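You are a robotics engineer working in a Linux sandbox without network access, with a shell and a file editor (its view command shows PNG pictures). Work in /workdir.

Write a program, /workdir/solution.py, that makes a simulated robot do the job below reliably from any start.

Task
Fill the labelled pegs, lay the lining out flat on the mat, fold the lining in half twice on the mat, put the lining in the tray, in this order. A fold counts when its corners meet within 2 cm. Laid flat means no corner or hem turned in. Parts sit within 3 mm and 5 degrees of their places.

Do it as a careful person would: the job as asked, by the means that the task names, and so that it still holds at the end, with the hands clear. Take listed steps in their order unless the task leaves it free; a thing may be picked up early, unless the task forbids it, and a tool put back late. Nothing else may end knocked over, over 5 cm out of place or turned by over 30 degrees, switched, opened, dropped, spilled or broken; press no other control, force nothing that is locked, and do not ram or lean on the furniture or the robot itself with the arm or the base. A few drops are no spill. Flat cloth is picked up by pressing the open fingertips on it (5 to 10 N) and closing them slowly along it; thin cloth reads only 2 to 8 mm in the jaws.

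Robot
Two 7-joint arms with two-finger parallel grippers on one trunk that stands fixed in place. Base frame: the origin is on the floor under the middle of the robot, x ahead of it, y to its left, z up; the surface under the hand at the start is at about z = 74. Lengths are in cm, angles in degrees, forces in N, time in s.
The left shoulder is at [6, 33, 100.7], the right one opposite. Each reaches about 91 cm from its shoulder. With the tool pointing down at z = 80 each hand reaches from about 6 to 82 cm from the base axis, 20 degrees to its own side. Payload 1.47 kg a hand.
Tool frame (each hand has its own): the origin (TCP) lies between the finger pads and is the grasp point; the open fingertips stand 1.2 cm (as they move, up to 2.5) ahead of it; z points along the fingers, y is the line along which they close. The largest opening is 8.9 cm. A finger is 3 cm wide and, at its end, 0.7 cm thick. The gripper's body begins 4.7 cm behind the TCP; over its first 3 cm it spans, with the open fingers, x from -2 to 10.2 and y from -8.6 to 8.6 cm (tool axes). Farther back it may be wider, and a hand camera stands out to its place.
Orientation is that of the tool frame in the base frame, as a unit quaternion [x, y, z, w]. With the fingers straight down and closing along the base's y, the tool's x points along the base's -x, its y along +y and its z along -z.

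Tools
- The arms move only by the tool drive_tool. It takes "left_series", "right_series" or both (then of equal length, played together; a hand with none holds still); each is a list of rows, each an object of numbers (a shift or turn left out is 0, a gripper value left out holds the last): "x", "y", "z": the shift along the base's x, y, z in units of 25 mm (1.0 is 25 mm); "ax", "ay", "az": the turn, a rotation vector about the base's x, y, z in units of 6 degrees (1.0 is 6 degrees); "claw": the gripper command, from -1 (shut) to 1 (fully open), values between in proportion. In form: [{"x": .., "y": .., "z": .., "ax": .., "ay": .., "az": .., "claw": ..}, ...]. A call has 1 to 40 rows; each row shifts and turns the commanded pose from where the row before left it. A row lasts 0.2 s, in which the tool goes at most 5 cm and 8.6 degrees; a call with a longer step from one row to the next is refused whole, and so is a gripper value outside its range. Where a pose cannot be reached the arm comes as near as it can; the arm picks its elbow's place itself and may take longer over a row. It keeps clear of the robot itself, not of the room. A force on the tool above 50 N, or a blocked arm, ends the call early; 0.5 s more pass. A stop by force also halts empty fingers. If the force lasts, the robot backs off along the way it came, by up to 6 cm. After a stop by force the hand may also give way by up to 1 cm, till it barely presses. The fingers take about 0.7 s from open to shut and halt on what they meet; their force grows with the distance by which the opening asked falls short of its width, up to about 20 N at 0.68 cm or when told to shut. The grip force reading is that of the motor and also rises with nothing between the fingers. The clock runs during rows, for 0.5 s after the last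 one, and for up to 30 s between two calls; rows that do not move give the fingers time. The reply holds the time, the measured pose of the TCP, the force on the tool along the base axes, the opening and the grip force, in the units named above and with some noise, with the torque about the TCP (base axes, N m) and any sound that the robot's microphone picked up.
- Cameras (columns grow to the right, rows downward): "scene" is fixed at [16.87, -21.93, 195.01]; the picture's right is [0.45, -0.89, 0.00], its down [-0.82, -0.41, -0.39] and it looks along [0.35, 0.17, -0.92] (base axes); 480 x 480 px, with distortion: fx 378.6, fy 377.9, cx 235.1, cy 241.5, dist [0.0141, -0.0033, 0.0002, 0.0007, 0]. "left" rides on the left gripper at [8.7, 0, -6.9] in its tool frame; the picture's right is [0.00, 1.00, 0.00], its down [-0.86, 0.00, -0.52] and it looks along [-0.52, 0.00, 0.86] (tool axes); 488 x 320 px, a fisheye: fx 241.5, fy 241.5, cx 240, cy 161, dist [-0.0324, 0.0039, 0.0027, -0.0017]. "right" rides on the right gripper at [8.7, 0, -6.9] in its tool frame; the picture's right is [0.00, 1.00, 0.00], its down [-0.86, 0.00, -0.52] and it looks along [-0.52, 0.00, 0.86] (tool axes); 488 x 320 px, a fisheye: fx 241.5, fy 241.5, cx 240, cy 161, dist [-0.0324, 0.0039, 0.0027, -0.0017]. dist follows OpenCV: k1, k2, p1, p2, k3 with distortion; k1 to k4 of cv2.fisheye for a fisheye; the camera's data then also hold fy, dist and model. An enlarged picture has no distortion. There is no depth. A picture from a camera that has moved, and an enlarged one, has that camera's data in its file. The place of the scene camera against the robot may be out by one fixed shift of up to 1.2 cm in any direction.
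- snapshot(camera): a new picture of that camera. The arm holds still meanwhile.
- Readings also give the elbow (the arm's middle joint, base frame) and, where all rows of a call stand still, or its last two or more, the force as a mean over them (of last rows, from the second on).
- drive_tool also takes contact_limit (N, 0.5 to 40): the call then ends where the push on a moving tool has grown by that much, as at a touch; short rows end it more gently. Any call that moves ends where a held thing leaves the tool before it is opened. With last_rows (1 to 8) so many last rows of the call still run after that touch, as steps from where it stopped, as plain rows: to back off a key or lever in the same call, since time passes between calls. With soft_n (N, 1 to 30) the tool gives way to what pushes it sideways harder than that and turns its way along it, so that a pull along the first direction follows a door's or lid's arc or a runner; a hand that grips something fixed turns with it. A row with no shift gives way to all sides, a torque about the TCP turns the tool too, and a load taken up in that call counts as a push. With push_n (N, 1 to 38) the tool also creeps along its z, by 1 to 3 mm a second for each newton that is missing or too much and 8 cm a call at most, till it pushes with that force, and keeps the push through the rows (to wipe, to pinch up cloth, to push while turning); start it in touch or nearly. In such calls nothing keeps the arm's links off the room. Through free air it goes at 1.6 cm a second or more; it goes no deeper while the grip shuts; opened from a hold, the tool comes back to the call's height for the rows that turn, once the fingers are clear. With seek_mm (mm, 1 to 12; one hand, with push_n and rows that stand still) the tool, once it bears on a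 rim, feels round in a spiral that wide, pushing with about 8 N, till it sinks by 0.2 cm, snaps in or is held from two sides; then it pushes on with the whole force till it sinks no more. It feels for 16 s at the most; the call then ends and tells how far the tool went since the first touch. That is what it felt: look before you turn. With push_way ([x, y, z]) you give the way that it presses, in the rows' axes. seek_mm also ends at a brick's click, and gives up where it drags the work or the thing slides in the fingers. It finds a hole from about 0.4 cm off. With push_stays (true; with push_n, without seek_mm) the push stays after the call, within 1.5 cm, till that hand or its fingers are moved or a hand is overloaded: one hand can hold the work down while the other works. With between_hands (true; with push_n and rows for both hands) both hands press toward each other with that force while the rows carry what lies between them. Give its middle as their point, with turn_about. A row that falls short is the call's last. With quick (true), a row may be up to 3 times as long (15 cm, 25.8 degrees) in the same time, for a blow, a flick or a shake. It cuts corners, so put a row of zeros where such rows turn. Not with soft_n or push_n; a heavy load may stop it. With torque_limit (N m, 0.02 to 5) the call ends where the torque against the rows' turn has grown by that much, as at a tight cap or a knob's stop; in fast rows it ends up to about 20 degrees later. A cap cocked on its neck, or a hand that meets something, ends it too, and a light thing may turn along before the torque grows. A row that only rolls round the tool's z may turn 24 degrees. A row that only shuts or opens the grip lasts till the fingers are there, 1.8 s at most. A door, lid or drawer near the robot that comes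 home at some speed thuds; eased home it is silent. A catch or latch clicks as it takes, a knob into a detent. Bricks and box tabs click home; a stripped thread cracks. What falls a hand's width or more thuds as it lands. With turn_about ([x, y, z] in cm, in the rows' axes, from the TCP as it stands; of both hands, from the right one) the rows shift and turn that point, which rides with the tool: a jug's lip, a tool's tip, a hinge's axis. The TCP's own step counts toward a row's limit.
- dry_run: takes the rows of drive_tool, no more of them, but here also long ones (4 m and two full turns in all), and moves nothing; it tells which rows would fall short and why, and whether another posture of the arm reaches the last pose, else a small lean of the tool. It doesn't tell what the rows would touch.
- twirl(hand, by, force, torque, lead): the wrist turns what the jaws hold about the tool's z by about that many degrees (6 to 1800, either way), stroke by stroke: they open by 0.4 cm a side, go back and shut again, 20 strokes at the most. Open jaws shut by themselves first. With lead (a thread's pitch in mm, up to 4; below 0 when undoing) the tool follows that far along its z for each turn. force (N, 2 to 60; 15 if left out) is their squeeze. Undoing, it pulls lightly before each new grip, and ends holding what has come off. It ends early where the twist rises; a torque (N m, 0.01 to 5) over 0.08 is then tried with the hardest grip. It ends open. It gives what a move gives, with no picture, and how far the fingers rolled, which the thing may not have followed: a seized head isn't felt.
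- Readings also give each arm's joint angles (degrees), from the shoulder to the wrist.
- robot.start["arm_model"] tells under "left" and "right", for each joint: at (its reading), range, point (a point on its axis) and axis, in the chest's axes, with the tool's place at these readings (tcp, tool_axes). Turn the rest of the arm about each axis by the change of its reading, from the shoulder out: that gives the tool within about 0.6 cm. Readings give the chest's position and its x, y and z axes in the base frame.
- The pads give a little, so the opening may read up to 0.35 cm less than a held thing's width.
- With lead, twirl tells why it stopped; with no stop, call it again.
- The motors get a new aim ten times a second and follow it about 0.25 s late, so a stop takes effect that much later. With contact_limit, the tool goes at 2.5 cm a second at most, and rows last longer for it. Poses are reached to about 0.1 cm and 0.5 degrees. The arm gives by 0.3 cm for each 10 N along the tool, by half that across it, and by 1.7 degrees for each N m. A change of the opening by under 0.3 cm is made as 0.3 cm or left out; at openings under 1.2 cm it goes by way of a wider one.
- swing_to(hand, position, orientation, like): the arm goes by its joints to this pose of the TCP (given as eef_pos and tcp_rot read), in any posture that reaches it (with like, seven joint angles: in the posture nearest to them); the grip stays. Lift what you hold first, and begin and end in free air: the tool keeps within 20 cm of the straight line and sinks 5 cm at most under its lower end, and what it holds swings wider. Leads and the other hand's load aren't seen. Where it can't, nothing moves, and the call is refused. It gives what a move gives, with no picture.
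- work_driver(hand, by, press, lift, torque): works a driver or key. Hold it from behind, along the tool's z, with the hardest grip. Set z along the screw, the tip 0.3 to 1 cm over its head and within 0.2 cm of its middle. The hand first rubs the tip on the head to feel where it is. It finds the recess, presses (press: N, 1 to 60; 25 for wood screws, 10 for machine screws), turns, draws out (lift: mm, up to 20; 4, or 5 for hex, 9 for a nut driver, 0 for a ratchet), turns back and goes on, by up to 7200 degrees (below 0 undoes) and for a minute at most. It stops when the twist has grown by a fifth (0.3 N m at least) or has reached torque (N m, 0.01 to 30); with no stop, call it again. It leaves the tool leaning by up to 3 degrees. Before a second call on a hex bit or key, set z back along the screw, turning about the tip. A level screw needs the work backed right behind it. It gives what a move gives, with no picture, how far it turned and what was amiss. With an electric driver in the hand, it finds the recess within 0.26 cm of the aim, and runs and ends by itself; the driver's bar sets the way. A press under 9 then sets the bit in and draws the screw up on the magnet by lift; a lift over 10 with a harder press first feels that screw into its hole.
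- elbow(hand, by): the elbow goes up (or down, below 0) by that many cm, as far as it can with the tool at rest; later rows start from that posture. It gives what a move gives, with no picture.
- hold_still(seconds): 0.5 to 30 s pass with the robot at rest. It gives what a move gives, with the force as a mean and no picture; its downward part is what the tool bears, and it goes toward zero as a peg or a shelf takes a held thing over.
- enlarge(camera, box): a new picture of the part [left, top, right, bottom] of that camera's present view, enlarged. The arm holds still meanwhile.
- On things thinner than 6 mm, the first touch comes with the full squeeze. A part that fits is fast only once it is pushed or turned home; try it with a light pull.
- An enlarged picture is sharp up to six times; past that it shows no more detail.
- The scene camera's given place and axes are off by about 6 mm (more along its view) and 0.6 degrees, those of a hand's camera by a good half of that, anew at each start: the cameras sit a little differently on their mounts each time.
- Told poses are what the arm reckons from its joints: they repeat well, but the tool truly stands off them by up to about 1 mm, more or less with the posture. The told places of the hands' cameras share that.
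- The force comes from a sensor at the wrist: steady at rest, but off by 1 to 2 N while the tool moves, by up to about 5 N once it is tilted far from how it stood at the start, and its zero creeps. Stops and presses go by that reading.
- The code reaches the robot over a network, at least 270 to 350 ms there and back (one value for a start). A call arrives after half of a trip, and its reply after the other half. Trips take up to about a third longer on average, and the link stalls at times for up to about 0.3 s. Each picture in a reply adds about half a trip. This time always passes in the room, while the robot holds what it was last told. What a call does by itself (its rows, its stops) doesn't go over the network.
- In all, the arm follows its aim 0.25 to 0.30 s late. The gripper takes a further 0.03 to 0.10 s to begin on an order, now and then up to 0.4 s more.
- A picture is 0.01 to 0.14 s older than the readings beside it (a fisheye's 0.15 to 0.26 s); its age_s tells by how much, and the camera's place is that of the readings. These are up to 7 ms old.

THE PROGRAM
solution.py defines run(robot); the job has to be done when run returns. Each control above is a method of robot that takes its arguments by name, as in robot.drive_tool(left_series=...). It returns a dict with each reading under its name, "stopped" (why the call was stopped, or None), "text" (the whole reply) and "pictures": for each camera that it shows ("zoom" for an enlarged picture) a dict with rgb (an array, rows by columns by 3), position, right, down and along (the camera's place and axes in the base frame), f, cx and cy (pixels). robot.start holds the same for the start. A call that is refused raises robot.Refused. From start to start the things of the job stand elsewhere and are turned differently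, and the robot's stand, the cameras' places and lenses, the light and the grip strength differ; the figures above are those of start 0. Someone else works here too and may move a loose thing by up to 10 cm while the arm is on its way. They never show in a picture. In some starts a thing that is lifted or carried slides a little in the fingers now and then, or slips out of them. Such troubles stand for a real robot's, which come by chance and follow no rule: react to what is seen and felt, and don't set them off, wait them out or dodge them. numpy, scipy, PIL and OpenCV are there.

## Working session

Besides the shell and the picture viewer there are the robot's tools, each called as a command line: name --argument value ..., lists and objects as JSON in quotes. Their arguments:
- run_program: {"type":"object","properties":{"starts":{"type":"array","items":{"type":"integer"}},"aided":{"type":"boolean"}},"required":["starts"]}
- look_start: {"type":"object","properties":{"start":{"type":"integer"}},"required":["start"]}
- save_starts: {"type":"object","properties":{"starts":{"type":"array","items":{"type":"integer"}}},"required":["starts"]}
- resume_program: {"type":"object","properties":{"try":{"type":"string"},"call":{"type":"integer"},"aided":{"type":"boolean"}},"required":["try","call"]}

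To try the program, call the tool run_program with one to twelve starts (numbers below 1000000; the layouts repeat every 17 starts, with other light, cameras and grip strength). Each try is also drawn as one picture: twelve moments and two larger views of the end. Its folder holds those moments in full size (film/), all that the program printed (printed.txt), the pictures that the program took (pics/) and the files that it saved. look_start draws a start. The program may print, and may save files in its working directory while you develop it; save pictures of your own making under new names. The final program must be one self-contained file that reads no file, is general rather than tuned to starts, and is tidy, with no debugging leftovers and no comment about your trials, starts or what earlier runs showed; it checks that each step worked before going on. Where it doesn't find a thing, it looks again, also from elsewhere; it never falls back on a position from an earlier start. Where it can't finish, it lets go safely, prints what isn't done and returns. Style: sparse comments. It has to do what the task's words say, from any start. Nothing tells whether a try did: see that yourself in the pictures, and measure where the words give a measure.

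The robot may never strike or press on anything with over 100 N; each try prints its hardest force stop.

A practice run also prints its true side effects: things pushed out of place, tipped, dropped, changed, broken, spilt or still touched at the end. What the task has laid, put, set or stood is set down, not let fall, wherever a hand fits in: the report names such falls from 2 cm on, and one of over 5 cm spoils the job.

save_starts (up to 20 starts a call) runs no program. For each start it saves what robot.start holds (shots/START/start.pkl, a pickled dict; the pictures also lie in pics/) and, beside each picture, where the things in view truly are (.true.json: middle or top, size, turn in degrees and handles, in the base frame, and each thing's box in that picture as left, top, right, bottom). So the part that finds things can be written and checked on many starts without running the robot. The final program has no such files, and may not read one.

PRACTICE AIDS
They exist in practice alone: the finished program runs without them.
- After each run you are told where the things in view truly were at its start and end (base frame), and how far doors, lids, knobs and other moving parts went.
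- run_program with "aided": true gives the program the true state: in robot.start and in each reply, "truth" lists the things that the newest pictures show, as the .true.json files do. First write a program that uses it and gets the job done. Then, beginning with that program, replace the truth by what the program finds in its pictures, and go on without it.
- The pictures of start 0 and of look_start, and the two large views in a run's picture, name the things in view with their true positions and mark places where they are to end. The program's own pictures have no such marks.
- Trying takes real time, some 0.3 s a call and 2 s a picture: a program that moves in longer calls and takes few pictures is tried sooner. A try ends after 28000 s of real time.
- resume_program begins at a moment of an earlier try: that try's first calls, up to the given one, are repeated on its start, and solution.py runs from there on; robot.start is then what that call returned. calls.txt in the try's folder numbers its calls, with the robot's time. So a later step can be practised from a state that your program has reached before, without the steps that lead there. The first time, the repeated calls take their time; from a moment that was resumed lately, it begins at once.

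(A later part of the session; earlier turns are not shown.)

```bash
cd /workdir
for s in 68 70 71 72 78; do echo == $s; sed -n '/^FOLD1/,/^FOLD2/p' runs/072_start$s/log.txt | grep "^FOLD\|^SLIDE\|^\[" | sed 's/gaps.*top//; s/ r[0-9]* / /; s/ F\[[^]]*\]//' | cut -c1-175; done
```

```text
== 68
FOLD1 t 890.5  75.6 [[33.8,13.8,75.3],[33.6,-25.5,74.5],[34.0,-25.6,74.4],[33.9,13.8,74.2]]
[dragged] t923.6 l[ 45.2  39.3  76.  179.7] w7.08/1.9 [[37.3,48.3,74.7],[37.2,8.9,74.5],[37.6,8.7,74.4],[37.6,47.9,73.0]] 0.51
SLIDE t 936.4  75.6 [[37.2,48.3,74.4],[37.2,8.9,74.5],[37.6,8.7,74.4],[37.6,47.8,72.9]]
[before] t941.1 l[ 45.   53.5  74.6 180. ] w4.4/0.1 [[37.2,48.3,74.4],[37.2,8.9,74.5],[37.6,8.7,74.4],[37.6,47.8,72.9]] 0.5
[faces] t946.6 l[ 45.   48.4  74.7 179.4] w0.28/27.0 [[37.2,48.4,74.8],[37.2,8.9,74.5],[37.6,8.7,74.4],[37.7,48.1,73.1]] 0.51
[down] t955.8 l[ 44.5   9.3  77.1 179.8] w0.28/28.1 [[37.1,8.9,75.0],[37.3,8.9,74.5],[37.6,8.7,74.4],[37.4,11.2,77.7]] 0.26
FOLD2 t 960.1  76.5 [[36.8,8.9,74.3],[37.2,8.8,74.2],[37.5,8.7,74.1],[37.3,9.6,76.5]]
== 70
FOLD1 t 984.8  75.5 [[33.4,14.0,74.2],[33.8,-25.1,74.1],[33.9,-25.4,74.1],[33.7,14.3,74.1]]
[dragged] t1012.5 l[ 45.2  39.4  76.  179.9] w7.08/1.8 [[36.9,47.8,73.0],[37.2,9.2,74.1],[37.3,9.0,74.1],[37.5,47.2,72.3]] 0.5
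SLIDE t 1025.6  75.5 [[36.8,47.8,72.9],[37.2,9.2,74.1],[37.3,8.9,74.1],[37.4,47.1,72.3]]
[before] t1030.7 l[ 44.9  54.   74.6 180.6] w4.4/0.1 [[36.8,47.8,72.9],[37.2,9.2,74.1],[37.3,8.9,74.1],[37.4,47.1,72.3]] 0.5
[faces] t1045.5 l[ 44.8  49.1  74.6 180.1] w0.28/8.5 [[37.1,48.0,73.2],[37.2,9.2,74.1],[37.3,8.9,74.1],[37.7,47.6,72.5]] 0.5
[down] t1055.3 l[ 45.    9.9  77.2 180. ] w0.28/7.8 [[37.1,10.6,76.0],[37.2,9.2,74.1],[37.3,8.9,74.1],[37.6,11.3,77.0]] 0.26
FOLD2 t 1059.8  76.2 [[37.1,10.3,75.3],[37.2,9.2,74.1],[37.3,8.9,74.1],[37.6,10.9,76.2]]
== 71
FOLD1 t 452.8  75.0 [[33.6,13.4,74.3],[33.7,-25.7,74.3],[33.9,-25.9,74.1],[34.1,13.7,74.1]]
[dragged] t481.1 l[ 45.2  39.4  76.1 179.8] w7.05/1.6 [[37.0,45.6,74.2],[37.1,8.6,74.3],[37.4,8.4,74.1],[37.0,46.1,74.1]] 0.5
SLIDE t 494.0  76.6 [[37.0,45.6,74.2],[37.1,8.6,74.3],[37.4,8.4,74.1],[37.0,46.1,74.1]]
[before] t498.8 l[ 45.1  53.7  74.6 180.4] w4.44/0.0 [[37.0,45.6,74.2],[37.1,8.6,74.3],[37.4,8.4,74.1],[37.0,46.1,74.1]] 0.5
[faces] t509.1 l[ 45.   48.7  74.6 180.7] w0.36/7.9 [[36.7,47.4,74.0],[37.1,8.6,74.3],[37.4,8.4,74.1],[37.1,47.6,73.3]] 0.5
[down] t519.5 l[ 45.2   9.6  77.1 180.7] w0.33/6.9 [[36.9,9.4,74.4],[37.1,8.6,74.2],[37.4,8.4,74.1],[37.3,9.4,74.8]] 0.25
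FOLD2 t 523.9  75.7 [[36.8,9.5,74.3],[37.1,8.6,74.2],[37.4,8.4,74.1],[37.1,9.5,74.5]]
FOLD1 t 1363.8  75.2 [[33.7,13.8,74.9],[33.8,-25.4,74.3],[33.8,-25.7,74.1],[34.2,13.9,74.7]]
[dragged] t1392.3 l[ 45.1  39.5  76.  179.7] w7.08/1.9 [[36.8,48.2,74.7],[36.7,9.1,74.3],[36.7,8.7,74.1],[37.0,47.8,74.5]] 0.52
SLIDE t 1409.1  75.1 [[36.7,48.2,74.7],[36.7,9.0,74.3],[36.7,8.7,74.1],[37.0,47.8,74.5]]
[before] t1414.2 l[ 45.1  53.8  74.6 179.4] w4.41/0.1 [[36.7,48.2,74.7],[36.7,9.0,74.3],[36.7,8.7,74.1],[37.0,47.8,74.5]] 0.52
[faces] t1419.8 l[ 45.2  48.8  74.6 179.6] w0.27/28.0 [[36.8,48.3,74.9],[36.7,9.1,74.3],[36.7,8.7,74.1],[37.0,47.9,74.6]] 0.52
[down] t1429.3 l[ 44.7   9.7  77.2 179.9] w0.27/27.8 [[38.6,10.1,74.4],[36.7,9.0,74.3],[36.7,8.7,74.1],[36.6,10.7,75.3]] 0.27
FOLD2 t 1433.7  76.7 [[38.6,10.0,74.4],[36.7,9.0,74.3],[36.7,8.7,74.1],[36.2,10.6,75.5]]
FOLD1 t 2454.5  75.4 [[33.6,13.1,74.8],[33.8,-25.6,74.1],[34.0,-26.4,74.1],[34.1,13.1,74.4]]
[dragged] t2485.9 l[ 45.2  39.3  76.1 179.9] w7.05/1.3 [[36.8,46.0,75.8],[36.5,9.5,74.1],[36.8,8.7,74.1],[37.6,47.4,75.7]] 0.52
SLIDE t 2499.0  76.0 [[36.8,46.1,75.7],[36.5,9.5,74.1],[36.8,8.7,74.1],[37.6,47.4,75.7]]
[before] t2503.8 l[ 45.5  53.6  74.6 179. ] w4.41/0.0 [[36.8,46.1,75.7],[36.5,9.5,74.1],[36.8,8.7,74.1],[37.6,47.4,75.7]] 0.52
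[faces] t2518.6 l[ 45.7  48.5  74.6 178.7] w0.36/10.7 [[36.8,46.2,75.6],[36.5,9.5,74.1],[36.8,8.7,74.1],[37.5,47.5,75.7]] 0.52
[down] t2528.4 l[ 44.7   9.3  77.1 178.6] w0.27/9.2 [[35.9,9.3,74.1],[36.5,9.0,74.1],[36.8,8.6,74.1],[38.0,12.0,74.6]] 0.26
FOLD2 t 2532.8  75.9 [[35.7,9.5,74.2],[36.5,9.1,74.2],[36.8,8.6,74.1],[38.1,12.0,74.6]]
== 72
FOLD1 t 812.9  75.3 [[33.8,-14.6,74.1],[34.0,24.7,74.1],[33.6,24.6,74.8],[34.0,-14.8,74.1]]
[dragged] t849.0 l[ 45.2  49.6  76.1 180.1] w7.07/2.5 [[36.3,18.5,74.1],[37.5,57.5,73.4],[37.0,57.8,74.5],[36.6,18.3,74.1]] 0.5
SLIDE t 862.6  75.2 [[36.3,18.5,74.1],[37.5,57.5,73.4],[37.0,57.7,74.5],[36.6,18.3,74.1]]
[dragged] t872.6 l[ 45.1  49.6  76.1 179.9] w7.07/2.7 [[36.5,19.4,74.1],[37.5,58.0,72.9],[37.1,58.5,74.0],[36.7,19.2,74.1]] 0.5
SLIDE t 885.4  75.1 [[36.5,19.4,74.1],[37.5,58.0,72.9],[37.1,58.5,74.0],[36.7,19.2,74.1]]
[before] t890.7 l[ 45.   63.8  74.5 179.3] w4.43/0.1 [[36.5,19.4,74.1],[37.5,58.0,72.9],[37.1,58.5,74.0],[36.7,19.2,74.1]] 0.5
[faces] t905.4 l[ 45.2  59.3  74.5 179.1] w0.28/6.0 [[36.5,19.4,74.1],[37.7,58.2,73.0],[37.1,58.5,73.9],[36.7,19.2,74.1]] 0.5
[down] t915.1 l[ 44.3  19.9  77.  179.5] w0.28/6.2 [[36.5,19.4,74.1],[36.8,20.8,75.4],[36.4,20.4,74.5],[36.7,19.1,74.1]] 0.27
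FOLD2 t 919.5  75.8 [[36.4,19.2,74.1],[36.6,20.6,75.4],[36.2,20.3,74.6],[36.6,18.9,74.1]]
FOLD1 t 1558.7  75.3 [[33.8,-14.9,74.4],[34.0,24.4,74.1],[33.7,24.7,74.8],[33.6,-14.5,74.4]]
[dragged] t1589.1 l[ 45.1  49.7  76.2 179.9] w6.76/2.4 [[36.4,18.5,74.4],[37.2,57.3,73.4],[36.8,57.9,74.5],[36.2,18.9,74.4]] 0.51
SLIDE t 1602.5  74.9 [[36.4,18.5,74.4],[37.2,57.2,72.9],[36.7,58.0,74.1],[36.2,18.9,74.4]]
[before] t1608.0 l[ 44.7  63.4  74.6 179.6] w4.43/0.0 [[36.4,18.5,74.4],[37.2,57.2,72.9],[36.7,58.0,74.1],[36.2,18.9,74.4]] 0.51
[faces] t1619.3 l[ 44.6  58.4  74.8 179.1] w0.31/28.1 [[36.4,18.5,74.4],[37.2,57.7,73.6],[36.8,58.1,74.5],[36.2,18.9,74.4]] 0.52
[down] t1628.8 l[ 44.1  19.3  77.2 179.6] w0.28/28.3 [[36.4,18.5,74.1],[36.6,19.6,75.8],[36.7,18.8,75.1],[36.2,18.8,74.1]] 0.26
FOLD2 t 1633.3  75.8 [[36.4,18.5,74.1],[36.5,19.4,75.3],[36.4,18.8,74.6],[36.2,18.7,74.1]]
FOLD1 t 2547.5  75.8 [[33.5,24.6,74.4],[33.7,-14.2,74.8],[36.9,-14.9,74.1],[34.0,24.4,74.2]]
[dragged] t2584.4 l[ 45.1  49.7  76.1 179.9] w7.07/2.4 [[36.8,57.8,73.6],[36.8,19.2,74.8],[39.9,18.4,74.1],[37.2,57.5,73.6]] 0.51
SLIDE t 2597.4  75.8 [[36.7,57.8,73.6],[36.8,19.2,74.8],[39.9,18.4,74.1],[37.2,57.5,73.6]]
[before] t2602.8 l[ 45.3  63.6  74.8 179.6] w4.43/0.1 [[36.7,57.8,73.6],[36.8,19.2,74.8],[39.9,18.4,74.1],[37.2,57.5,73.6]] 0.51
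[faces] t2618.4 l[ 45.2  58.5  74.7 179.3] w0.31/6.8 [[36.8,57.9,73.8],[36.8,19.2,74.8],[39.9,18.4,74.1],[37.3,57.7,73.8]] 0.51
[down] t2627.9 l[ 44.6  19.4  77.1 179.4] w0.31/6.6 [[36.2,19.8,76.1],[36.8,19.1,74.7],[39.9,18.4,74.1],[42.3,25.5,76.7]] 0.26
FOLD2 t 2632.2  76.6 [[36.2,19.7,76.1],[36.7,19.0,74.7],[39.9,18.3,74.1],[42.7,25.0,76.6]]
== 78
FOLD1 t 436.8  77.0 [[38.0,15.2,74.1],[33.7,-23.7,74.1],[36.1,-26.0,74.1],[34.1,13.6,74.1]]
[LOOK] t457.2  [[38.0,15.2,74.1],[33.7,-23.7,74.1],[36.1,-26.0,74.1],[34.1,13.6,74.1]] 0.52
[pinched] t471.1 r[ 42.1 -13.6  79.1 -90.1] w0.23/24.7 [[37.7,14.8,74.1],[34.6,-22.4,74.2],[36.1,-25.8,74.1],[34.1,13.4,74.1]] 0.47
[LOOK] t483.1  [[39.7,-2.8,74.2],[34.8,-2.1,74.9],[42.1,-8.2,74.9],[44.4,4.3,74.1]] 0.24
[pinched] t496.8 l[42.5 10.3 79.4 66.7] w0.33/28.1 [[40.2,-2.1,74.2],[35.2,-0.8,75.2],[42.8,-7.3,74.7],[44.3,5.4,74.1]] 0.23
[trailed] t507.5 l[42.9 36.5 82.  39.9] w0.33/27.8 [[43.8,23.7,74.1],[38.9,28.9,74.1],[45.7,16.3,74.3],[43.2,13.3,74.4]] 0.28
[pinched] t522.1 r[ 44.9  17.   79.1 -47.6] w0.33/20.8 [[43.8,23.5,74.1],[38.9,28.9,74.1],[45.3,16.5,78.2],[45.4,15.2,75.2]] 0.27
[taut] t529.2 l[ 29.9  13.2 104.   40. ] w0.33/27.9 r[ 30.  -12.2 104.  -44.9] F[0.5 3.1 0.4] w0.33/20.5 [[30.5,7.8,85.7],[24.4,7.8,92.0],[30.5,-12.7,103.0],[30.6,-14.1,100.1]
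[touched] t536.2 l[54.8  1.6 77.1 39.9] w0.33/28.1 [[43.1,-0.8,74.5],[42.4,-0.5,74.1],[53.6,-21.9,79.5],[53.7,-23.3,76.6]] 0.26
[released] t541.5  [[41.4,-0.6,74.4],[42.8,-0.3,74.3],[53.6,-21.9,79.5],[53.7,-23.3,76.6]] 0.28
[triangle] t543.6  [[41.4,-0.6,74.4],[42.8,-0.3,74.3],[53.6,-21.9,79.5],[53.7,-23.3,76.6]] 0.28
[pinched] t556.6 l[ 41.9  -4.2  79.2 193.1] w0.23/25.0 [[41.7,-1.8,74.1],[42.2,-1.0,74.1],[53.6,-21.9,79.5],[53.7,-23.3,76.5]] 0.27
[taut] t562.1 l[ 44.1   7.  104.  164.4] w0.23/25.5 r[ 43.9 -14.1 103.9 -89.8] F[-0.1  2.8  0.2] w0.33/20.6 [[41.6,-7.7,74.9],[43.9,8.3,96.1],[43.9,-14.9,103.0],[43.1,-15.7,10
[touched] t571.4 l[ 27.4   2.3  77.  164.3] w0.23/26.0 r[ 30.6 -15.8  77.  -89.9] F[0.7 0.  1.9] w0.33/20.5 [[38.2,-11.1,74.1],[29.0,3.9,74.1],[30.6,-16.5,76.1],[29.0,-17.3,74
[released] t575.9  [[37.4,-11.5,74.1],[30.1,9.5,74.1],[26.3,-15.7,75.6],[22.5,-14.9,74.1]] 0.41
[LOOK] t580.8  [[37.4,-11.5,74.1],[30.1,9.5,74.1],[26.3,-15.7,75.6],[22.5,-14.9,74.1]] 0.41
[pinched] t599.3 l[ 43.1 -12.5  79.1 -15.4] w0.36/8.2 [[37.8,-12.3,76.8],[30.4,9.5,74.1],[27.1,-16.0,74.9],[22.9,-15.5,74.1]] 0.38
[trailed] t610.7 l[ 43.1  36.6  81.9 131.8] w0.36/8.2 [[47.1,34.5,77.8],[43.4,5.7,75.4],[45.7,1.5,74.3],[47.8,24.1,74.1]] 0.35
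[pinched] t629.0 r[49.1  6.5 79.2 -9.6] w0.23/25.5 [[47.1,34.4,77.8],[44.1,6.1,75.7],[49.5,2.8,74.4],[47.9,24.2,74.1]] 0.34
[taut] t635.2 l[ 30.1  18.3 104.  132.4] w0.36/8.7 r[ 30.  -17.4 104.1 -54.3] F[0.7 3.2 0.2] w0.23/25.5 [[32.2,14.7,100.0],[29.9,-8.4,83.7],[28.8,-20.5,97.6],[32.6,11.0,84.8]]
[touched] t641.9 l[ 51.1  11.9  77.  131.7] w0.36/8.1 [[55.0,9.5,74.2],[35.8,-12.2,74.1],[52.1,-25.1,74.2],[41.9,7.9,74.1]] 0.43
[released] t647.4  [[57.2,7.6,74.2],[33.8,-10.8,74.1],[51.8,-25.4,74.6],[43.6,9.3,74.1]] 0.48
[triangle] t651.6  [[57.2,7.6,74.2],[33.8,-10.8,74.1],[51.8,-25.4,74.6],[43.6,9.3,74.1]] 0.48
[touched] t654.3 r[ 55.  -20.   77.1 -54.7] w0.23/25.6 [[57.2,7.6,74.2],[34.0,-11.4,74.1],[51.7,-23.4,74.1],[43.6,9.3,74.1]] 0.48
[released] t658.8  [[57.7,3.7,74.2],[31.7,-10.7,74.1],[46.6,-28.3,74.1],[44.6,7.7,74.1]] 0.49
[LOOK] t663.3  [[57.7,3.7,74.2],[31.7,-10.7,74.1],[46.6,-28.3,74.1],[44.6,7.7,74.1]] 0.49
[pinched] t683.8 l[ 35.1  -8.3  79.2 143. ] w0.23/27.6 [[57.7,3.7,74.2],[33.1,-9.5,74.1],[46.6,-28.4,74.1],[44.6,7.6,74.1]] 0.48
[trailed] t696.0 l[43.  36.4 82.  50.2] w0.23/27.9 [[40.6,11.7,74.1],[44.5,36.7,76.2],[43.8,18.4,74.2],[41.9,-3.5,74.1]] 0.53
[pinched] t715.1 r[ 43.9  -2.   79.4 -45.4] w0.2/24.8 [[40.7,11.2,74.1],[44.4,36.7,76.2],[44.1,17.9,74.9],[43.4,-2.4,74.1]] 0.51
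[taut] t721.7 l[ 30.   22.  104.   50.1] w0.23/27.7 r[ 30.1 -20.9 104.  -47.1] F[ 0.2  3.2 -0.3] w0.23/25.2 [[33.6,-5.9,87.7],[31.7,22.1,98.4],[27.6,8.2,77.7],[31.3,-23.6,96.2
[touched] t727.9 l[55.  19.2 76.9 50.6] w0.23/28.1 [[45.2,-7.0,74.1],[53.8,20.1,74.1],[28.2,5.9,74.2],[50.4,-25.0,75.5]] 0.66
[released] t732.4  [[45.3,-8.4,74.1],[52.3,18.9,74.1],[26.5,3.7,74.2],[50.7,-25.8,75.6]] 0.71
[triangle] t735.5  [[45.3,-8.4,74.1],[52.3,18.9,74.1],[26.5,3.7,74.2],[50.7,-25.8,75.6]] 0.71
[touched] t738.4 r[ 54.8 -19.9  77.  -47. ] w0.2/25.4 [[45.3,-8.4,74.1],[52.3,18.9,74.1],[26.5,3.5,74.2],[52.3,-24.6,75.2]] 0.7
[released] t742.9  [[45.2,-8.6,74.1],[52.4,18.9,74.1],[26.5,3.8,74.2],[46.9,-27.8,75.2]] 0.76
[LOOK] t745.3  [[45.2,-8.6,74.1],[52.4,18.9,74.1],[26.5,3.8,74.2],[46.9,-27.8,75.2]] 0.76
[dragged] t759.4 l[41.7 11.4 76.6 74.9] w0.0/22.9 r[  32.9  -21.4   76.6 -105.7] F[ 1.3 -0.3  4.2] w0.0/19.2 [[39.4,-10.4,74.1],[54.6,13.1,74.1],[24.5,12.1,74.2],[26.1,-24.5,7
[LOOK] t764.6  [[39.4,-10.4,74.1],[54.6,13.1,74.1],[24.5,12.1,74.2],[26.2,-24.6,75.2]] 0.82
[pinched] t780.8 l[ 50.6  10.5  79.3 261.5] w0.2/8.8 r[ 46.9 -14.7  79.2 -98.1] F[-0.3  0.5  0.1] w0.23/17.3 [[41.4,-10.6,74.1],[53.5,13.0,74.1],[26.8,13.8,74.1],[28.3,-24.6,7
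[hang] t785.0 l[ 19.6   7.2 105.9 270. ] w0.2/8.8 r[ 19.6 -18.3 106.  -90. ] F[-0.2  0.3 -0.1] w0.23/17.0 [[17.6,-16.6,96.5],[18.7,10.2,99.2],[16.0,7.1,78.5],[15.6,-25.4,83.1]
[low] t787.1 l[ 19.6   7.2  90.  269.9] w0.2/8.5 r[ 19.7 -18.3  90.  -89.8] F[-0.3 -0.2 -0.2] w0.23/16.9 [[18.8,-16.7,80.6],[18.6,10.1,83.3],[20.6,7.1,62.6],[17.6,-24.9,66.8]]
[-5.71, 31.91, 128.08] [11.2, -30.2, 39.6, 148.9, 31.3, 70.0, 120.2] [-1.21, -49.6, 124.41] [60.3, -46.6, -22.5, 162.9, -5.7, 72.0, -41.9]
[drawn] t791.3 l[ 49.2   7.3  81.3 270. ] w0.2/8.4 r[ 49.2 -18.3  81.3 -90.2] F[ 0.  -0.1 -0.3] w0.23/17.0 [[43.8,-16.6,74.1],[47.3,10.2,75.7],[26.3,8.5,74.1],[31.2,-28.4,75.2
[touched] t794.8 l[ 46.7   7.1  77.3 269.9] w0.23/9.4 r[ 46.8 -18.2  77.2 -90. ] F[0.7 0.5 3. ] w0.23/17.0 [[44.9,-16.5,74.8],[48.3,10.9,74.6],[27.6,8.7,74.1],[32.6,-28.4,75.2
[released] t799.4  [[48.2,-16.2,74.1],[56.1,9.2,74.1],[28.3,8.3,74.1],[34.8,-28.4,75.2]] 0.74
[LOOK] t806.8  [[48.2,-16.2,74.1],[56.1,9.2,74.1],[28.3,8.3,74.1],[34.8,-28.4,75.2]] 0.74
[dragged] t818.6 l[25.6 12.7 76.6 89.8] w0.0/20.4 r[ 50.3 -20.9  76.7 -89.7] F[0.1 0.5 3.2] w0.0/22.5 [[47.9,-14.6,74.1],[54.7,10.0,74.1],[24.3,14.4,74.1],[32.2,-23.2,75.2]] 0
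[LOOK] t823.4  [[48.0,-14.6,74.1],[54.7,10.1,74.1],[25.1,12.0,74.1],[32.2,-23.8,75.2]] 0.77
[dragged] t834.4 l[53.7 11.9 76.6 90.2] w0.0/20.1 r[ 25.3 -22.1  76.6 -90.2] F[1.8 0.7 4.4] w0.0/22.8 [[48.2,-14.7,74.1],[55.1,12.6,74.1],[24.7,14.0,74.1],[25.4,-24.0,75.2]] 0
[LOOK] t839.9  [[48.2,-14.7,74.1],[55.0,12.5,74.1],[24.7,14.0,74.1],[25.2,-24.5,75.3]] 0.91
[dragged] t849.7 l[25.6 12.5 76.6 89.8] w0.0/20.4 r[ 25.5 -23.2  76.6 -90.1] F[0.9 1.7 3. ] w0.0/20.4 [[48.1,-14.7,74.1],[54.9,12.4,74.1],[24.5,14.6,74.1],[24.6,-25.0,75.1]] 0
[LOOK] t854.9  [[48.1,-14.7,74.1],[54.9,12.4,74.1],[24.7,14.5,74.1],[24.8,-24.9,75.1]] 0.93
[dragged] t865.0 l[53.2 12.1 76.6 90.2] w0.0/20.4 r[ 54.2 -16.1  76.6 -89.6] F[-0.1  4.1  3.2] w0.0/22.4 [[48.9,-14.6,74.1],[54.5,12.2,74.1],[24.7,14.5,74.1],[24.9,-24.9,75.1]
[LOOK] t869.6  [[54.8,-20.0,75.8],[49.4,-9.5,75.1],[35.0,13.8,75.5],[46.1,-21.8,75.2]] 0.43
[pinched] t883.6 l[38.  11.5 79.2 71.3] w0.23/17.4 [[54.5,-19.5,75.3],[49.6,-8.8,75.1],[37.2,13.1,75.6],[45.6,-21.5,75.2]] 0.39
[trailed] t895.0 l[43.  36.3 82.1 42.1] w0.23/16.8 [[44.2,-3.1,74.1],[43.1,18.7,74.1],[44.3,37.0,77.9],[35.4,8.4,75.1]] 0.34
[pinched] t914.1 r[ 45.3  -2.2  79.3 -44.2] w0.23/26.3 [[46.0,-3.1,74.7],[43.1,18.7,74.1],[44.3,37.0,77.9],[35.3,8.6,75.0]] 0.32
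[taut] t919.6 l[ 30.1  21.7 104.   42.3] w0.23/17.4 r[ 30.  -20.7 104.1 -56.1] F[-0.3  3.2 -0.4] w0.23/26.4 [[32.2,-22.0,100.1],[28.6,2.6,84.5],[30.9,22.8,99.8],[26.3,-5.8,81.
[touched] t926.0 l[54.7 18.6 77.  42.5] w0.23/17.4 [[55.2,-22.8,76.5],[39.1,1.5,74.3],[55.1,20.7,74.1],[33.1,-6.8,74.1]] 0.49
[released] t930.5  [[54.8,-23.0,76.6],[39.0,1.0,74.3],[54.5,21.7,74.1],[33.0,-7.0,74.1]] 0.51
[triangle] t933.3  [[54.9,-23.0,76.5],[39.0,1.0,74.3],[54.5,21.7,74.1],[33.0,-7.0,74.1]] 0.51
[pinched] t951.2 l[ 33.9 -11.6  79.2 172.9] w0.0/15.0 [[54.9,-23.0,76.6],[38.8,0.8,74.3],[54.0,21.7,74.1],[32.4,-8.8,74.1]] 0.53
[LOOK] t960.7  [[55.1,-25.2,75.7],[38.8,0.8,74.3],[53.9,21.8,74.1],[32.4,-8.8,74.1]] 0.54
[pinched] t982.3 l[ 35.8 -11.6  79.1 230.9] w0.23/28.2 [[52.4,-28.6,75.3],[38.9,0.7,74.3],[53.5,21.8,74.1],[32.7,-10.0,74.6]] 0.56
[trailed] t993.6 l[ 43.1  36.5  82.  136.2] w0.23/27.7 [[44.5,21.8,74.5],[45.1,-1.7,74.9],[42.2,4.7,74.7],[43.2,37.4,74.9]] 0.47
[pinched] t1008.7 r[  42.8    0.2   79.2 -142.4] w0.23/27.7 [[44.5,21.8,74.4],[43.8,0.7,75.1],[42.7,4.0,75.6],[43.4,37.5,75.0]] 0.45
[taut] t1014.5 l[ 30.   20.8 104.  136.3] w0.23/27.8 r[  30.1  -19.8  104.  -130.2] F[ 0.1  3.3 -0.6] w0.23/27.6 [[26.6,3.6,87.1],[29.3,-18.0,96.9],[31.9,-5.2,77.4],[30.8,22.1
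[touched] t1021.1 l[ 51.4  16.9  77.  136.4] w0.23/28.0 [[36.3,0.7,75.5],[52.4,-19.4,76.7],[34.6,-7.1,75.6],[54.3,16.9,74.1]] 0.46
[released] t1025.6  [[36.2,0.9,75.4],[52.6,-19.6,76.4],[34.8,-6.8,75.3],[58.0,17.7,74.1]] 0.48
[triangle] t1030.1  [[36.2,0.9,75.4],[52.6,-19.6,76.4],[34.8,-6.8,75.3],[58.0,17.7,74.1]] 0.48
[pinched] t1041.1 l[39.7 -1.5 79.3 41.6] w0.23/17.4 [[37.3,-0.6,75.3],[51.2,-20.4,76.6],[34.0,-5.9,74.4],[58.1,17.7,74.1]] 0.47
[taut] t1045.5 l[ 43.9   8.2 103.9  -0.3] w0.23/16.8 r[  44.1  -15.3  104.1 -175.4] F[ 0.2  2.4 -0.1] w0.23/27.5 [[42.7,9.2,98.4],[45.5,-13.6,97.2],[43.4,-20.6,74.1],[47.4,12.
[touched] t1055.6 l[27.9  3.6 77.  -0.6] w0.23/17.9 r[  27.8  -14.5   77.1 -175.4] F[0.2 0.9 1.6] w0.23/27.7 [[26.3,6.7,74.8],[30.6,-15.1,74.2],[49.0,-24.8,74.2],[50.7,9.1,74.
[released] t1060.2  [[26.5,12.7,74.9],[31.1,-20.0,75.1],[48.9,-24.6,74.2],[50.7,9.1,74.1]] 0.7
[LOOK] t1066.5  [[26.5,12.7,74.9],[31.1,-20.0,75.1],[48.9,-24.6,74.2],[50.7,9.1,74.1]] 0.7
[pinched] t1087.6 l[ 46.    3.8  79.3 274.9] w0.23/21.5 r[ 48.1 -21.4  79.3 -84.8] F[-0.1  0.9  0.1] w0.33/18.0 [[27.4,12.2,74.9],[31.1,-19.9,74.9],[48.6,-25.5,74.4],[50.1,9.7
[hang] t1092.7 l[ 19.7   7.1 106.  270.3] w0.23/21.2 r[ 19.7 -18.1 106.  -90.1] F[-0.1  0.7 -0.3] w0.33/17.9 [[18.4,15.2,84.1],[18.8,-18.4,84.7],[19.2,-23.4,100.9],[21.9,12.1,
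[low] t1094.7 l[ 19.6   7.2  90.  269.8] w0.23/21.3 r[ 19.7 -18.2  90.  -90. ] F[-0.1  0.3 -0.3] w0.33/17.7 [[18.9,15.3,68.1],[20.1,-18.2,68.9],[19.3,-23.4,84.9],[22.0,12.0,82
[-4.21, 33.19, 128.7] [17.9, -27.8, 33.8, 149.3, 28.2, 68.0, 123.1] [-1.01, -49.31, 124.6] [60.3, -45.9, -22.1, 162.6, -5.2, 72.0, -41.9]
[drawn] t1099.8 l[ 49.2   7.1  81.4 270. ] w0.23/21.1 r[ 49.1 -18.2  81.4 -89.8] F[0.3 0.7 0.2] w0.33/17.7 [[30.0,16.3,74.9],[29.4,-22.4,74.1],[48.9,-23.1,76.5],[48.2,11.8,74.
[touched] t1103.4 l[ 46.7   7.1  77.2 270.2] w0.23/21.0 r[ 46.6 -18.2  77.1 -90.1] F[0.3 0.9 1.5] w0.33/17.4 [[30.7,16.4,74.8],[30.7,-22.3,74.1],[50.2,-23.1,74.1],[49.7,13.1,7
[released] t1108.0  [[31.9,14.3,74.8],[37.4,-23.9,74.1],[56.3,-22.0,74.1],[55.9,12.7,74.1]] 0.64
[LOOK] t1115.4  [[33.8,18.0,74.9],[38.4,-20.2,74.1],[58.1,-15.4,74.1],[58.7,9.9,74.1]] 0.58
[dragged] t1127.7 l[52.   8.9 76.7 89.9] w0.0/22.4 r[ 24.7 -22.9  76.6 -90. ] F[2.  2.5 4.4] w0.0/22.9 [[30.9,13.6,75.3],[23.9,-24.9,74.1],[56.3,-22.6,74.2],[56.6,9.0,74.1]] 0
[LOOK] t1132.5  [[31.0,13.8,75.4],[24.1,-22.6,74.1],[56.3,-22.6,74.1],[56.2,9.6,74.1]] 0.75
[dragged] t1142.9 l[54.3 11.7 76.7 89.8] w0.0/22.2 r[ 55.1 -23.4  76.6 -89.8] F[0.1 2.8 4.1] w0.0/22.4 [[31.0,13.8,75.4],[24.4,-22.4,74.1],[56.7,-25.5,74.1],[55.2,12.6,74.0]] 
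[LOOK] t1147.5  [[31.0,13.8,75.4],[24.4,-22.4,74.1],[56.7,-24.9,74.1],[54.2,12.6,74.1]] 0.78
[dragged] t1158.2 l[25.5 11.8 76.6 89.8] w0.0/22.4 r[ 55.1 -23.3  76.6 -90. ] F[0.1 1.6 3.2] w0.0/22.4 [[24.9,14.0,74.1],[24.5,-22.6,74.1],[57.0,-25.5,74.1],[52.7,12.3,74.1]] 
[LOOK] t1164.2  [[25.2,13.8,75.0],[24.5,-22.6,74.1],[56.8,-25.4,74.1],[52.6,12.3,74.1]] 0.84
[dragged] t1182.9 l[50.9  8.1 76.6 45. ] w0.0/22.6 r[  24.5  -18.7   76.6 -134.8] F[ 0.8 -0.1  3.3] w0.0/22.4 [[57.4,9.7,75.4],[21.9,9.7,70.9],[20.4,-22.2,71.5],[54.7,-10.7,74
[LOOK] t1188.5  [[57.3,9.7,75.4],[21.9,9.7,70.9],[20.3,-22.2,71.5],[54.7,-10.7,74.1]] 0.78
[dragged] t1207.2 l[53.8  8.6 76.6 44.8] w0.0/22.4 r[  31.8  -13.2   76.7 -134.8] F[ 0.3 -0.4  3.4] w0.0/22.9 [[58.4,-18.4,75.3],[55.6,14.9,74.1],[23.0,14.2,74.1],[35.4,-20.3,
[LOOK] t1221.5  [[58.4,-18.4,75.3],[55.6,14.9,74.1],[23.0,14.2,74.1],[35.5,-20.4,74.1]] 0.81
[pinched] t1240.3 l[ 50.9  10.8  79.2 275.3] w0.23/27.4 r[ 53.2 -13.7  79.1 -84.9] F[0.2 0.4 0. ] w0.2/27.5 [[56.8,-16.8,75.4],[54.5,12.1,74.1],[26.8,16.1,74.1],[35.4,-20.2,74
[hang] t1245.6 l[ 19.7   6.8 105.9 269.8] w0.23/27.8 r[ 19.6 -17.8 106.  -89.8] F[ 0.2  0.4 -0.1] w0.2/28.3 [[21.4,-20.2,100.6],[18.9,9.3,99.7],[23.6,12.1,79.6],[16.6,-23.8,78
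[low] t1247.8 l[ 19.6   6.8  90.  269.9] w0.23/27.6 r[ 19.6 -17.9  90.  -90.2] F[0.2 0.1 0.2] w0.2/27.9 [[21.4,-20.1,84.8],[18.9,9.3,83.8],[23.5,11.9,63.9],[17.7,-23.8,62.8]] 
[-2.49, 34.3, 129.21] [24.9, -25.2, 27.8, 149.0, 25.0, 66.2, 126.6] [-6.92, -42.08, 125.9] [35.7, -42.2, 2.2, 162.2, 11.0, 72.5, -57.1]
[drawn] t1252.9 l[ 49.1   6.7  81.4 270.2] w0.23/27.9 r[ 49.1 -17.8  81.4 -90. ] F[0.2 0.5 0.2] w0.2/28.0 [[51.9,-21.0,76.5],[49.0,9.1,75.1],[26.5,15.6,74.1],[24.3,-23.8,74.5]
[touched] t1256.5 l[ 46.6   6.7  77.  270. ] w0.23/27.8 r[ 46.5 -17.8  77.1 -89.8] F[-0.4  0.5  0.2] w0.2/27.2 [[49.6,-23.3,75.3],[50.6,8.2,74.1],[27.7,15.7,74.1],[25.4,-23.7,
[released] t1261.2  [[56.1,-22.9,75.7],[57.7,8.2,74.1],[34.3,16.3,74.1],[30.4,-22.8,74.5]] 0.77
[LOOK] t1268.6  [[56.1,-22.9,75.7],[57.7,8.2,74.1],[34.3,16.3,74.1],[30.4,-22.8,74.5]] 0.77
[dragged] t1280.2 l[24.9 11.8 76.6 90. ] w0.0/21.8 r[ 55.  -23.2  76.7 -90. ] F[0.3 2.4 3.8] w0.0/20.2 [[56.5,-25.3,74.1],[55.9,12.6,74.1],[24.1,14.1,74.1],[30.8,-23.7,74.4]] 
[LOOK] t1284.9  [[55.6,-24.8,75.1],[55.9,12.6,74.1],[24.3,12.8,74.1],[30.7,-24.1,74.5]] 0.83
[dragged] t1295.6 l[54.3 11.1 76.6 89.8] w0.0/22.2 r[ 24.9 -23.3  76.6 -90.2] F[1.9 1.1 5.4] w0.0/22.4 [[56.6,-25.4,75.0],[55.8,13.6,74.1],[23.9,13.8,74.1],[24.2,-25.2,74.1]] 
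[LOOK] t1300.5  [[56.5,-25.4,75.1],[55.6,13.6,74.1],[23.9,13.9,74.1],[24.3,-25.0,74.3]] 0.97
[dragged] t1310.6 l[55.5 12.1 76.6 90. ] w0.0/21.8 r[ 25.1 -23.4  76.6 -90.2] F[0.6 1.8 3.5] w0.0/22.9 [[56.7,-24.9,75.1],[57.0,14.4,74.1],[24.3,14.4,74.1],[24.1,-25.4,74.1]] 
[LOOK] t1316.7  [[56.6,-24.9,75.2],[56.8,14.2,74.1],[24.3,14.4,74.1],[24.4,-25.1,74.3]] 1.0
[pinched] t1379.6 l[ 40.5  11.3  79.2 270. ] w0.23/27.4 r[ 40.6 -22.1  79.3 -89.9] F[0.3 0.9 0.5] w0.23/25.0 [[54.4,-24.8,75.2],[54.6,14.1,74.1],[26.5,14.5,74.1],[26.6,-25.1,7
FOLD1 t 1390.7  75.4 [[34.1,-25.3,74.1],[34.0,13.9,74.3],[33.6,14.3,74.5],[33.7,-25.2,74.3]]
[dragged] t1419.3 l[ 45.1  39.6  76.  180. ] w7.03/1.4 [[37.6,8.8,74.1],[37.6,48.1,73.9],[37.2,48.4,74.1],[37.2,8.9,74.3]] 0.51
SLIDE t 1432.0  75.3 [[37.6,8.8,74.1],[37.6,48.1,73.8],[37.2,48.4,73.9],[37.2,8.9,74.3]]
[before] t1436.7 l[ 45.4  53.7  74.6 179.4] w4.36/0.1 [[37.6,8.8,74.1],[37.6,48.1,73.8],[37.2,48.4,73.9],[37.2,8.9,74.3]] 0.51
[faces] t1451.3 l[ 45.3  48.8  74.6 179.6] w0.33/8.9 [[37.6,9.0,74.1],[37.6,48.3,73.8],[37.2,48.6,73.9],[37.2,9.1,74.3]] 0.51
[down] t1460.9 l[ 44.9   9.6  77.2 179.9] w0.26/8.4 [[37.6,8.9,74.1],[37.5,9.9,75.0],[37.0,9.3,74.8],[37.2,9.1,74.4]] 0.27
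FOLD2 t 1465.2  75.8 [[37.6,9.0,74.1],[37.2,9.9,74.7],[36.9,9.4,74.4],[37.2,9.1,74.4]]
FOLD1 t 2080.0  75.5 [[33.7,-25.6,74.7],[33.9,13.5,75.5],[34.0,14.1,74.5],[33.9,-25.4,74.5]]
[dragged] t2107.2 l[ 45.1  39.6  76.  180. ] w7.1/1.5 [[36.9,8.6,74.7],[37.3,47.6,75.6],[37.2,48.3,74.1],[37.2,8.8,74.5]] 0.5
SLIDE t 2120.2  75.5 [[36.9,8.6,74.7],[37.3,47.7,75.5],[37.2,48.3,74.1],[37.2,8.8,74.5]]
[before] t2124.9 l[ 45.   53.7  74.6 179.7] w4.36/0.0 [[36.9,8.6,74.7],[37.3,47.7,75.5],[37.2,48.3,74.1],[37.2,8.8,74.5]] 0.5
[faces] t2139.7 l[ 45.   48.6  74.7 179.4] w0.33/10.1 [[36.9,8.7,74.7],[37.1,47.7,75.5],[37.2,48.4,74.3],[37.2,8.9,74.5]] 0.5
[down] t2149.2 l[ 44.5   9.5  77.1 179.9] w0.26/9.6 [[37.0,8.6,74.6],[38.2,11.1,74.5],[36.9,9.3,75.6],[37.1,8.8,74.4]] 0.26
FOLD2 t 2153.5  76.0 [[36.9,8.6,74.4],[38.1,11.1,74.5],[36.9,9.3,74.8],[37.1,8.7,74.3]]
```

```bash
cd /workdir; cat dev/picat.py dev/mont2.py; grep -h "^TRAY\|^\[laid\|^\[crest\|^TURNED" runs/072_start{72,76,78,71}/log.txt | sed 's/gaps.*top//; s/ r[0-9]* / /; s/ F\[[^]]*\]//' | cut -c1-175; python3 dev/mont2.py tmp/m.png 4 480 $(python3 dev/picat.py 072 TRAY 76 78 72 71 73)
```

```text
import sys,glob,json,re
# picat.py run tag[,tag] start... : the picture that each log line with such a tag follows (tag+ : the next picture)
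run,tags=sys.argv[1:3]
for s in sys.argv[3:]:
    d=f'/workdir/runs/{run}_start{s}'
    files=[p for p in sorted(glob.glob(d+'/pics/*.png'), key=lambda p:int(p.split('/')[-1].split('_')[0])) if not p.split('/')[-1].startswith('000_')]
    calls=[float(l.split()[1]) for l in open(d+'/calls.txt') if re.search('snapshot|enlarge',l)]
    pics=list(zip(calls[::-1],files[::-1]))[::-1]
    nxt={t.rstrip('+'):t.endswith('+') for t in tags.split(',')}
    for m in re.finditer(r'^\[?('+'|'.join(nxt)+r')\]? t ?([0-9.]+)',open(d+'/log.txt').read(),re.M):
        t=float(m.group(2)); c=[p for tt,p in pics if tt>t+0.6][:1] if nxt[m[1]] else [p for tt,p in pics if tt<=t+0.6][-1:]
        if c: print(c[0])
import sys,cv2,numpy as np
out,cols,W=sys.argv[1],int(sys.argv[2]),int(sys.argv[3]); H=int(W*0.72)
ims=[]
for f in sys.argv[4:]:
    im=cv2.imread(f)
    if im.shape[:2]==(320,488): im=im[:250,70:418]
    k=min(W/im.shape[1],H/im.shape[0]); im=cv2.resize(im,None,fx=k,fy=k,interpolation=cv2.INTER_AREA)
    c=np.zeros((H,W,3),np.uint8); c[:im.shape[0],:im.shape[1]]=im[:H,:W]
    cv2.putText(c,f.split('start')[-1].split('/')[0]+':'+f.split('/')[-1][:-4],(2,12),0,0.4,(255,255,255),1); ims.append(c)
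while len(ims)%cols: ims.append(ims[0]*0)
cv2.imwrite(out,np.vstack([np.hstack(ims[i:i+cols]) for i in range(0,len(ims),cols)]))
TURNED t 1028.0  75.6 [[46.0,10.4,74.1],[45.7,9.3,75.3],[46.1,9.5,74.4],[45.8,10.9,74.2]]
[crest] t1054.9 r[  37.6   -7.2   76.8 -180.8] w0.71/3.4 [[46.1,10.5,74.1],[45.7,9.0,75.3],[46.1,9.6,74.4],[45.9,10.9,74.2]] 0.25
[laid] t1062.0 r[  37.5  -41.7   77.7 -180.1] w0.19/22.8 [[43.1,-20.0,76.4],[43.6,-23.4,76.0],[42.9,-20.6,76.6],[42.9,-19.8,77.0]] 0.26
TRAY t 1077.2  77.0 [[43.1,-20.0,76.3],[43.6,-23.3,76.0],[42.9,-20.6,76.6],[42.9,-19.8,77.0]]
TURNED t 1741.2  75.7 [[46.3,10.6,74.1],[45.9,9.7,75.4],[46.1,10.3,74.7],[46.5,10.3,74.1]]
[crest] t1768.3 r[  38.1   -7.1   76.8 -180.6] w0.78/3.5 [[46.2,10.5,74.1],[45.8,9.5,75.4],[46.1,10.2,74.7],[46.4,10.2,74.1]] 0.25
[laid] t1775.3 r[  37.6  -41.6   77.7 -180. ] w0.19/24.3 [[44.1,-20.1,76.3],[44.1,-23.3,76.1],[43.3,-20.3,76.8],[44.1,-20.0,76.6]] 0.27
TRAY t 1790.7  76.8 [[44.1,-20.1,76.3],[44.1,-23.2,76.0],[43.3,-20.3,76.8],[44.1,-20.0,76.6]]
TURNED t 2740.7  76.5 [[46.1,9.9,75.7],[45.6,10.5,74.9],[42.5,11.1,74.1],[39.8,4.4,76.5]]
[crest] t2767.4 r[  37.9   -6.9   76.8 -180.3] w0.84/7.6 [[46.6,9.3,75.7],[45.7,10.4,74.8],[42.5,10.9,74.1],[40.2,3.7,76.5]] 0.25
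[laid] t2774.5 r[  37.4  -41.6   77.6 -180.2] w0.25/27.4 [[47.0,-23.5,75.5],[45.9,-21.1,75.6],[42.9,-20.1,74.6],[40.3,-29.8,77.2]] 0.26
TRAY t 2789.8  77.2 [[47.0,-23.5,75.5],[45.9,-21.1,75.6],[42.9,-20.1,74.6],[40.4,-29.7,77.2]]
TURNED t 662.4  76.2 [[45.9,-0.7,74.1],[45.9,-0.8,74.6],[46.2,-0.6,74.5],[46.3,-0.5,74.3]]
[crest] t685.2 r[  38.2  -18.4   77.3 -180.5] w0.44/27.4 [[45.8,-0.6,74.1],[45.5,-1.3,74.6],[46.2,-0.5,74.5],[46.3,-0.4,74.3]] 0.25
[laid] t692.2 r[  37.6  -52.4   77.6 -179.9] w0.23/28.1 [[45.1,-31.9,74.7],[43.9,-34.0,75.1],[44.9,-31.7,75.0],[45.4,-31.8,74.9]] 0.26
TRAY t 708.4  77.9 [[44.8,-32.4,74.7],[43.6,-34.4,75.1],[44.6,-32.1,75.0],[45.1,-32.3,74.9]]
TURNED t 1563.7  75.7 [[45.2,-0.1,74.1],[45.5,-1.2,74.6],[45.8,-0.6,74.3],[45.5,-0.2,74.3]]
[crest] t1586.0 r[  37.4  -18.1   76.8 -180.5] w0.69/4.4 [[45.1,-0.3,74.1],[45.3,-1.8,74.8],[45.8,-0.8,74.4],[45.5,-0.4,74.4]] 0.25
[laid] t1592.9 r[  37.   -52.    77.7 -180.1] w0.2/25.9 [[42.9,-30.0,75.8],[43.4,-33.2,75.1],[42.8,-30.1,76.1],[43.1,-30.0,76.0]] 0.27
TRAY t 1608.9  76.3 [[42.9,-30.0,75.8],[43.4,-33.2,75.1],[42.8,-30.1,76.1],[43.1,-30.0,76.0]]
TURNED t 2255.9  75.8 [[45.9,0.2,74.4],[44.8,-2.3,74.5],[46.1,-0.6,74.3],[45.7,0.2,74.2]]
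[crest] t2277.1 r[  37.8  -17.7   76.8 -180.1] w0.2/8.4 [[46.0,0.6,74.4],[44.8,-2.0,74.5],[45.9,-1.3,74.9],[45.8,0.5,74.2]] 0.25
[crest] t2307.1 r[  37.7  -17.3   76.7 -181. ] w0.2/28.3 [[46.0,0.8,74.3],[44.9,-1.7,74.5],[45.9,-1.0,74.8],[45.9,0.7,74.2]] 0.25
[crest] t2334.6 r[  37.8  -16.9   76.7 -181.5] w0.2/27.8 [[46.1,1.0,74.3],[44.9,-1.6,74.5],[45.9,-1.0,74.9],[45.9,0.9,74.2]] 0.25
TURNED t 621.7  75.8 [[46.7,-2.0,74.3],[46.4,-1.0,74.2],[46.1,-0.8,74.1],[46.3,-2.1,74.5]]
[crest] t643.6 r[  38.   -19.    77.  -180.9] w0.0/1.8 [[46.7,-2.1,74.3],[46.4,-1.1,74.2],[46.1,-0.9,74.1],[46.3,-2.2,74.5]] 0.26
[crest] t667.9 r[  38.1  -19.3   76.8 -181.3] w0.48/3.6 [[46.5,-2.2,74.3],[46.3,-1.2,74.2],[46.1,-1.0,74.1],[45.8,-3.0,74.6]] 0.25
[laid] t674.9 r[  37.2  -52.5   77.7 -179.8] w0.21/27.5 [[41.6,-30.7,76.1],[41.7,-30.1,76.6],[41.7,-30.0,76.4],[41.7,-33.0,75.3]] 0.27
TRAY t 703.6  76.9 [[41.5,-30.9,76.0],[41.6,-30.3,76.5],[41.6,-30.2,76.3],[41.6,-33.2,75.2]]
TURNED t 1528.2  76.7 [[43.1,-2.5,74.4],[45.1,-1.4,74.3],[45.1,-1.2,74.1],[45.4,-2.9,75.6]]
[crest] t1550.4 r[  37.1  -19.4   77.  -180. ] w0.0/1.6 [[43.1,-2.5,74.4],[45.0,-1.4,74.3],[45.1,-1.2,74.2],[45.3,-3.0,75.7]] 0.26
[crest] t1573.6 r[  37.3  -19.5   76.8 -179.5] w0.21/8.8 [[43.5,-2.3,74.4],[45.1,-1.6,74.3],[45.1,-1.3,74.1],[44.4,-3.9,75.1]] 0.25
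[crest] t1597.5 r[  37.2  -19.2   76.7 -180. ] w0.21/28.1 [[43.5,-1.3,74.4],[45.1,-0.7,74.3],[45.1,-0.4,74.1],[44.3,-3.0,75.0]] 0.26
TURNED t 2635.3  75.8 [[46.3,-2.0,74.1],[45.5,-1.6,74.2],[45.3,-1.1,74.1],[43.9,-4.4,74.6]]
[crest] t2657.5 r[  37.4  -19.1   76.8 -182. ] w0.21/5.5 [[45.8,-1.4,74.2],[45.4,-1.2,74.2],[45.1,-0.7,74.1],[43.5,-4.4,74.6]] 0.24
[crest] t2685.1 r[  37.6  -18.1   76.7 -179.9] w0.33/3.1 [[45.8,-0.5,74.2],[45.5,-0.3,74.2],[45.2,0.2,74.1],[43.6,-3.7,74.6]] 0.25
[crest] t2708.3 r[  37.8  -17.    76.7 -179.9] w0.51/3.7 [[45.9,0.6,74.2],[45.6,0.8,74.2],[45.4,1.3,74.1],[43.6,-2.6,74.6]] 0.26
[laid] t2715.5 r[  37.   -52.8   77.7 -179.8] w0.21/28.2 [[43.5,-31.5,75.0],[43.7,-31.2,74.8],[43.7,-31.1,74.6],[42.1,-36.8,75.1]] 0.27
TRAY t 2731.6  77.0 [[43.4,-31.7,75.0],[43.6,-31.4,74.8],[43.6,-31.3,74.6],[42.0,-37.0,75.1]]
```

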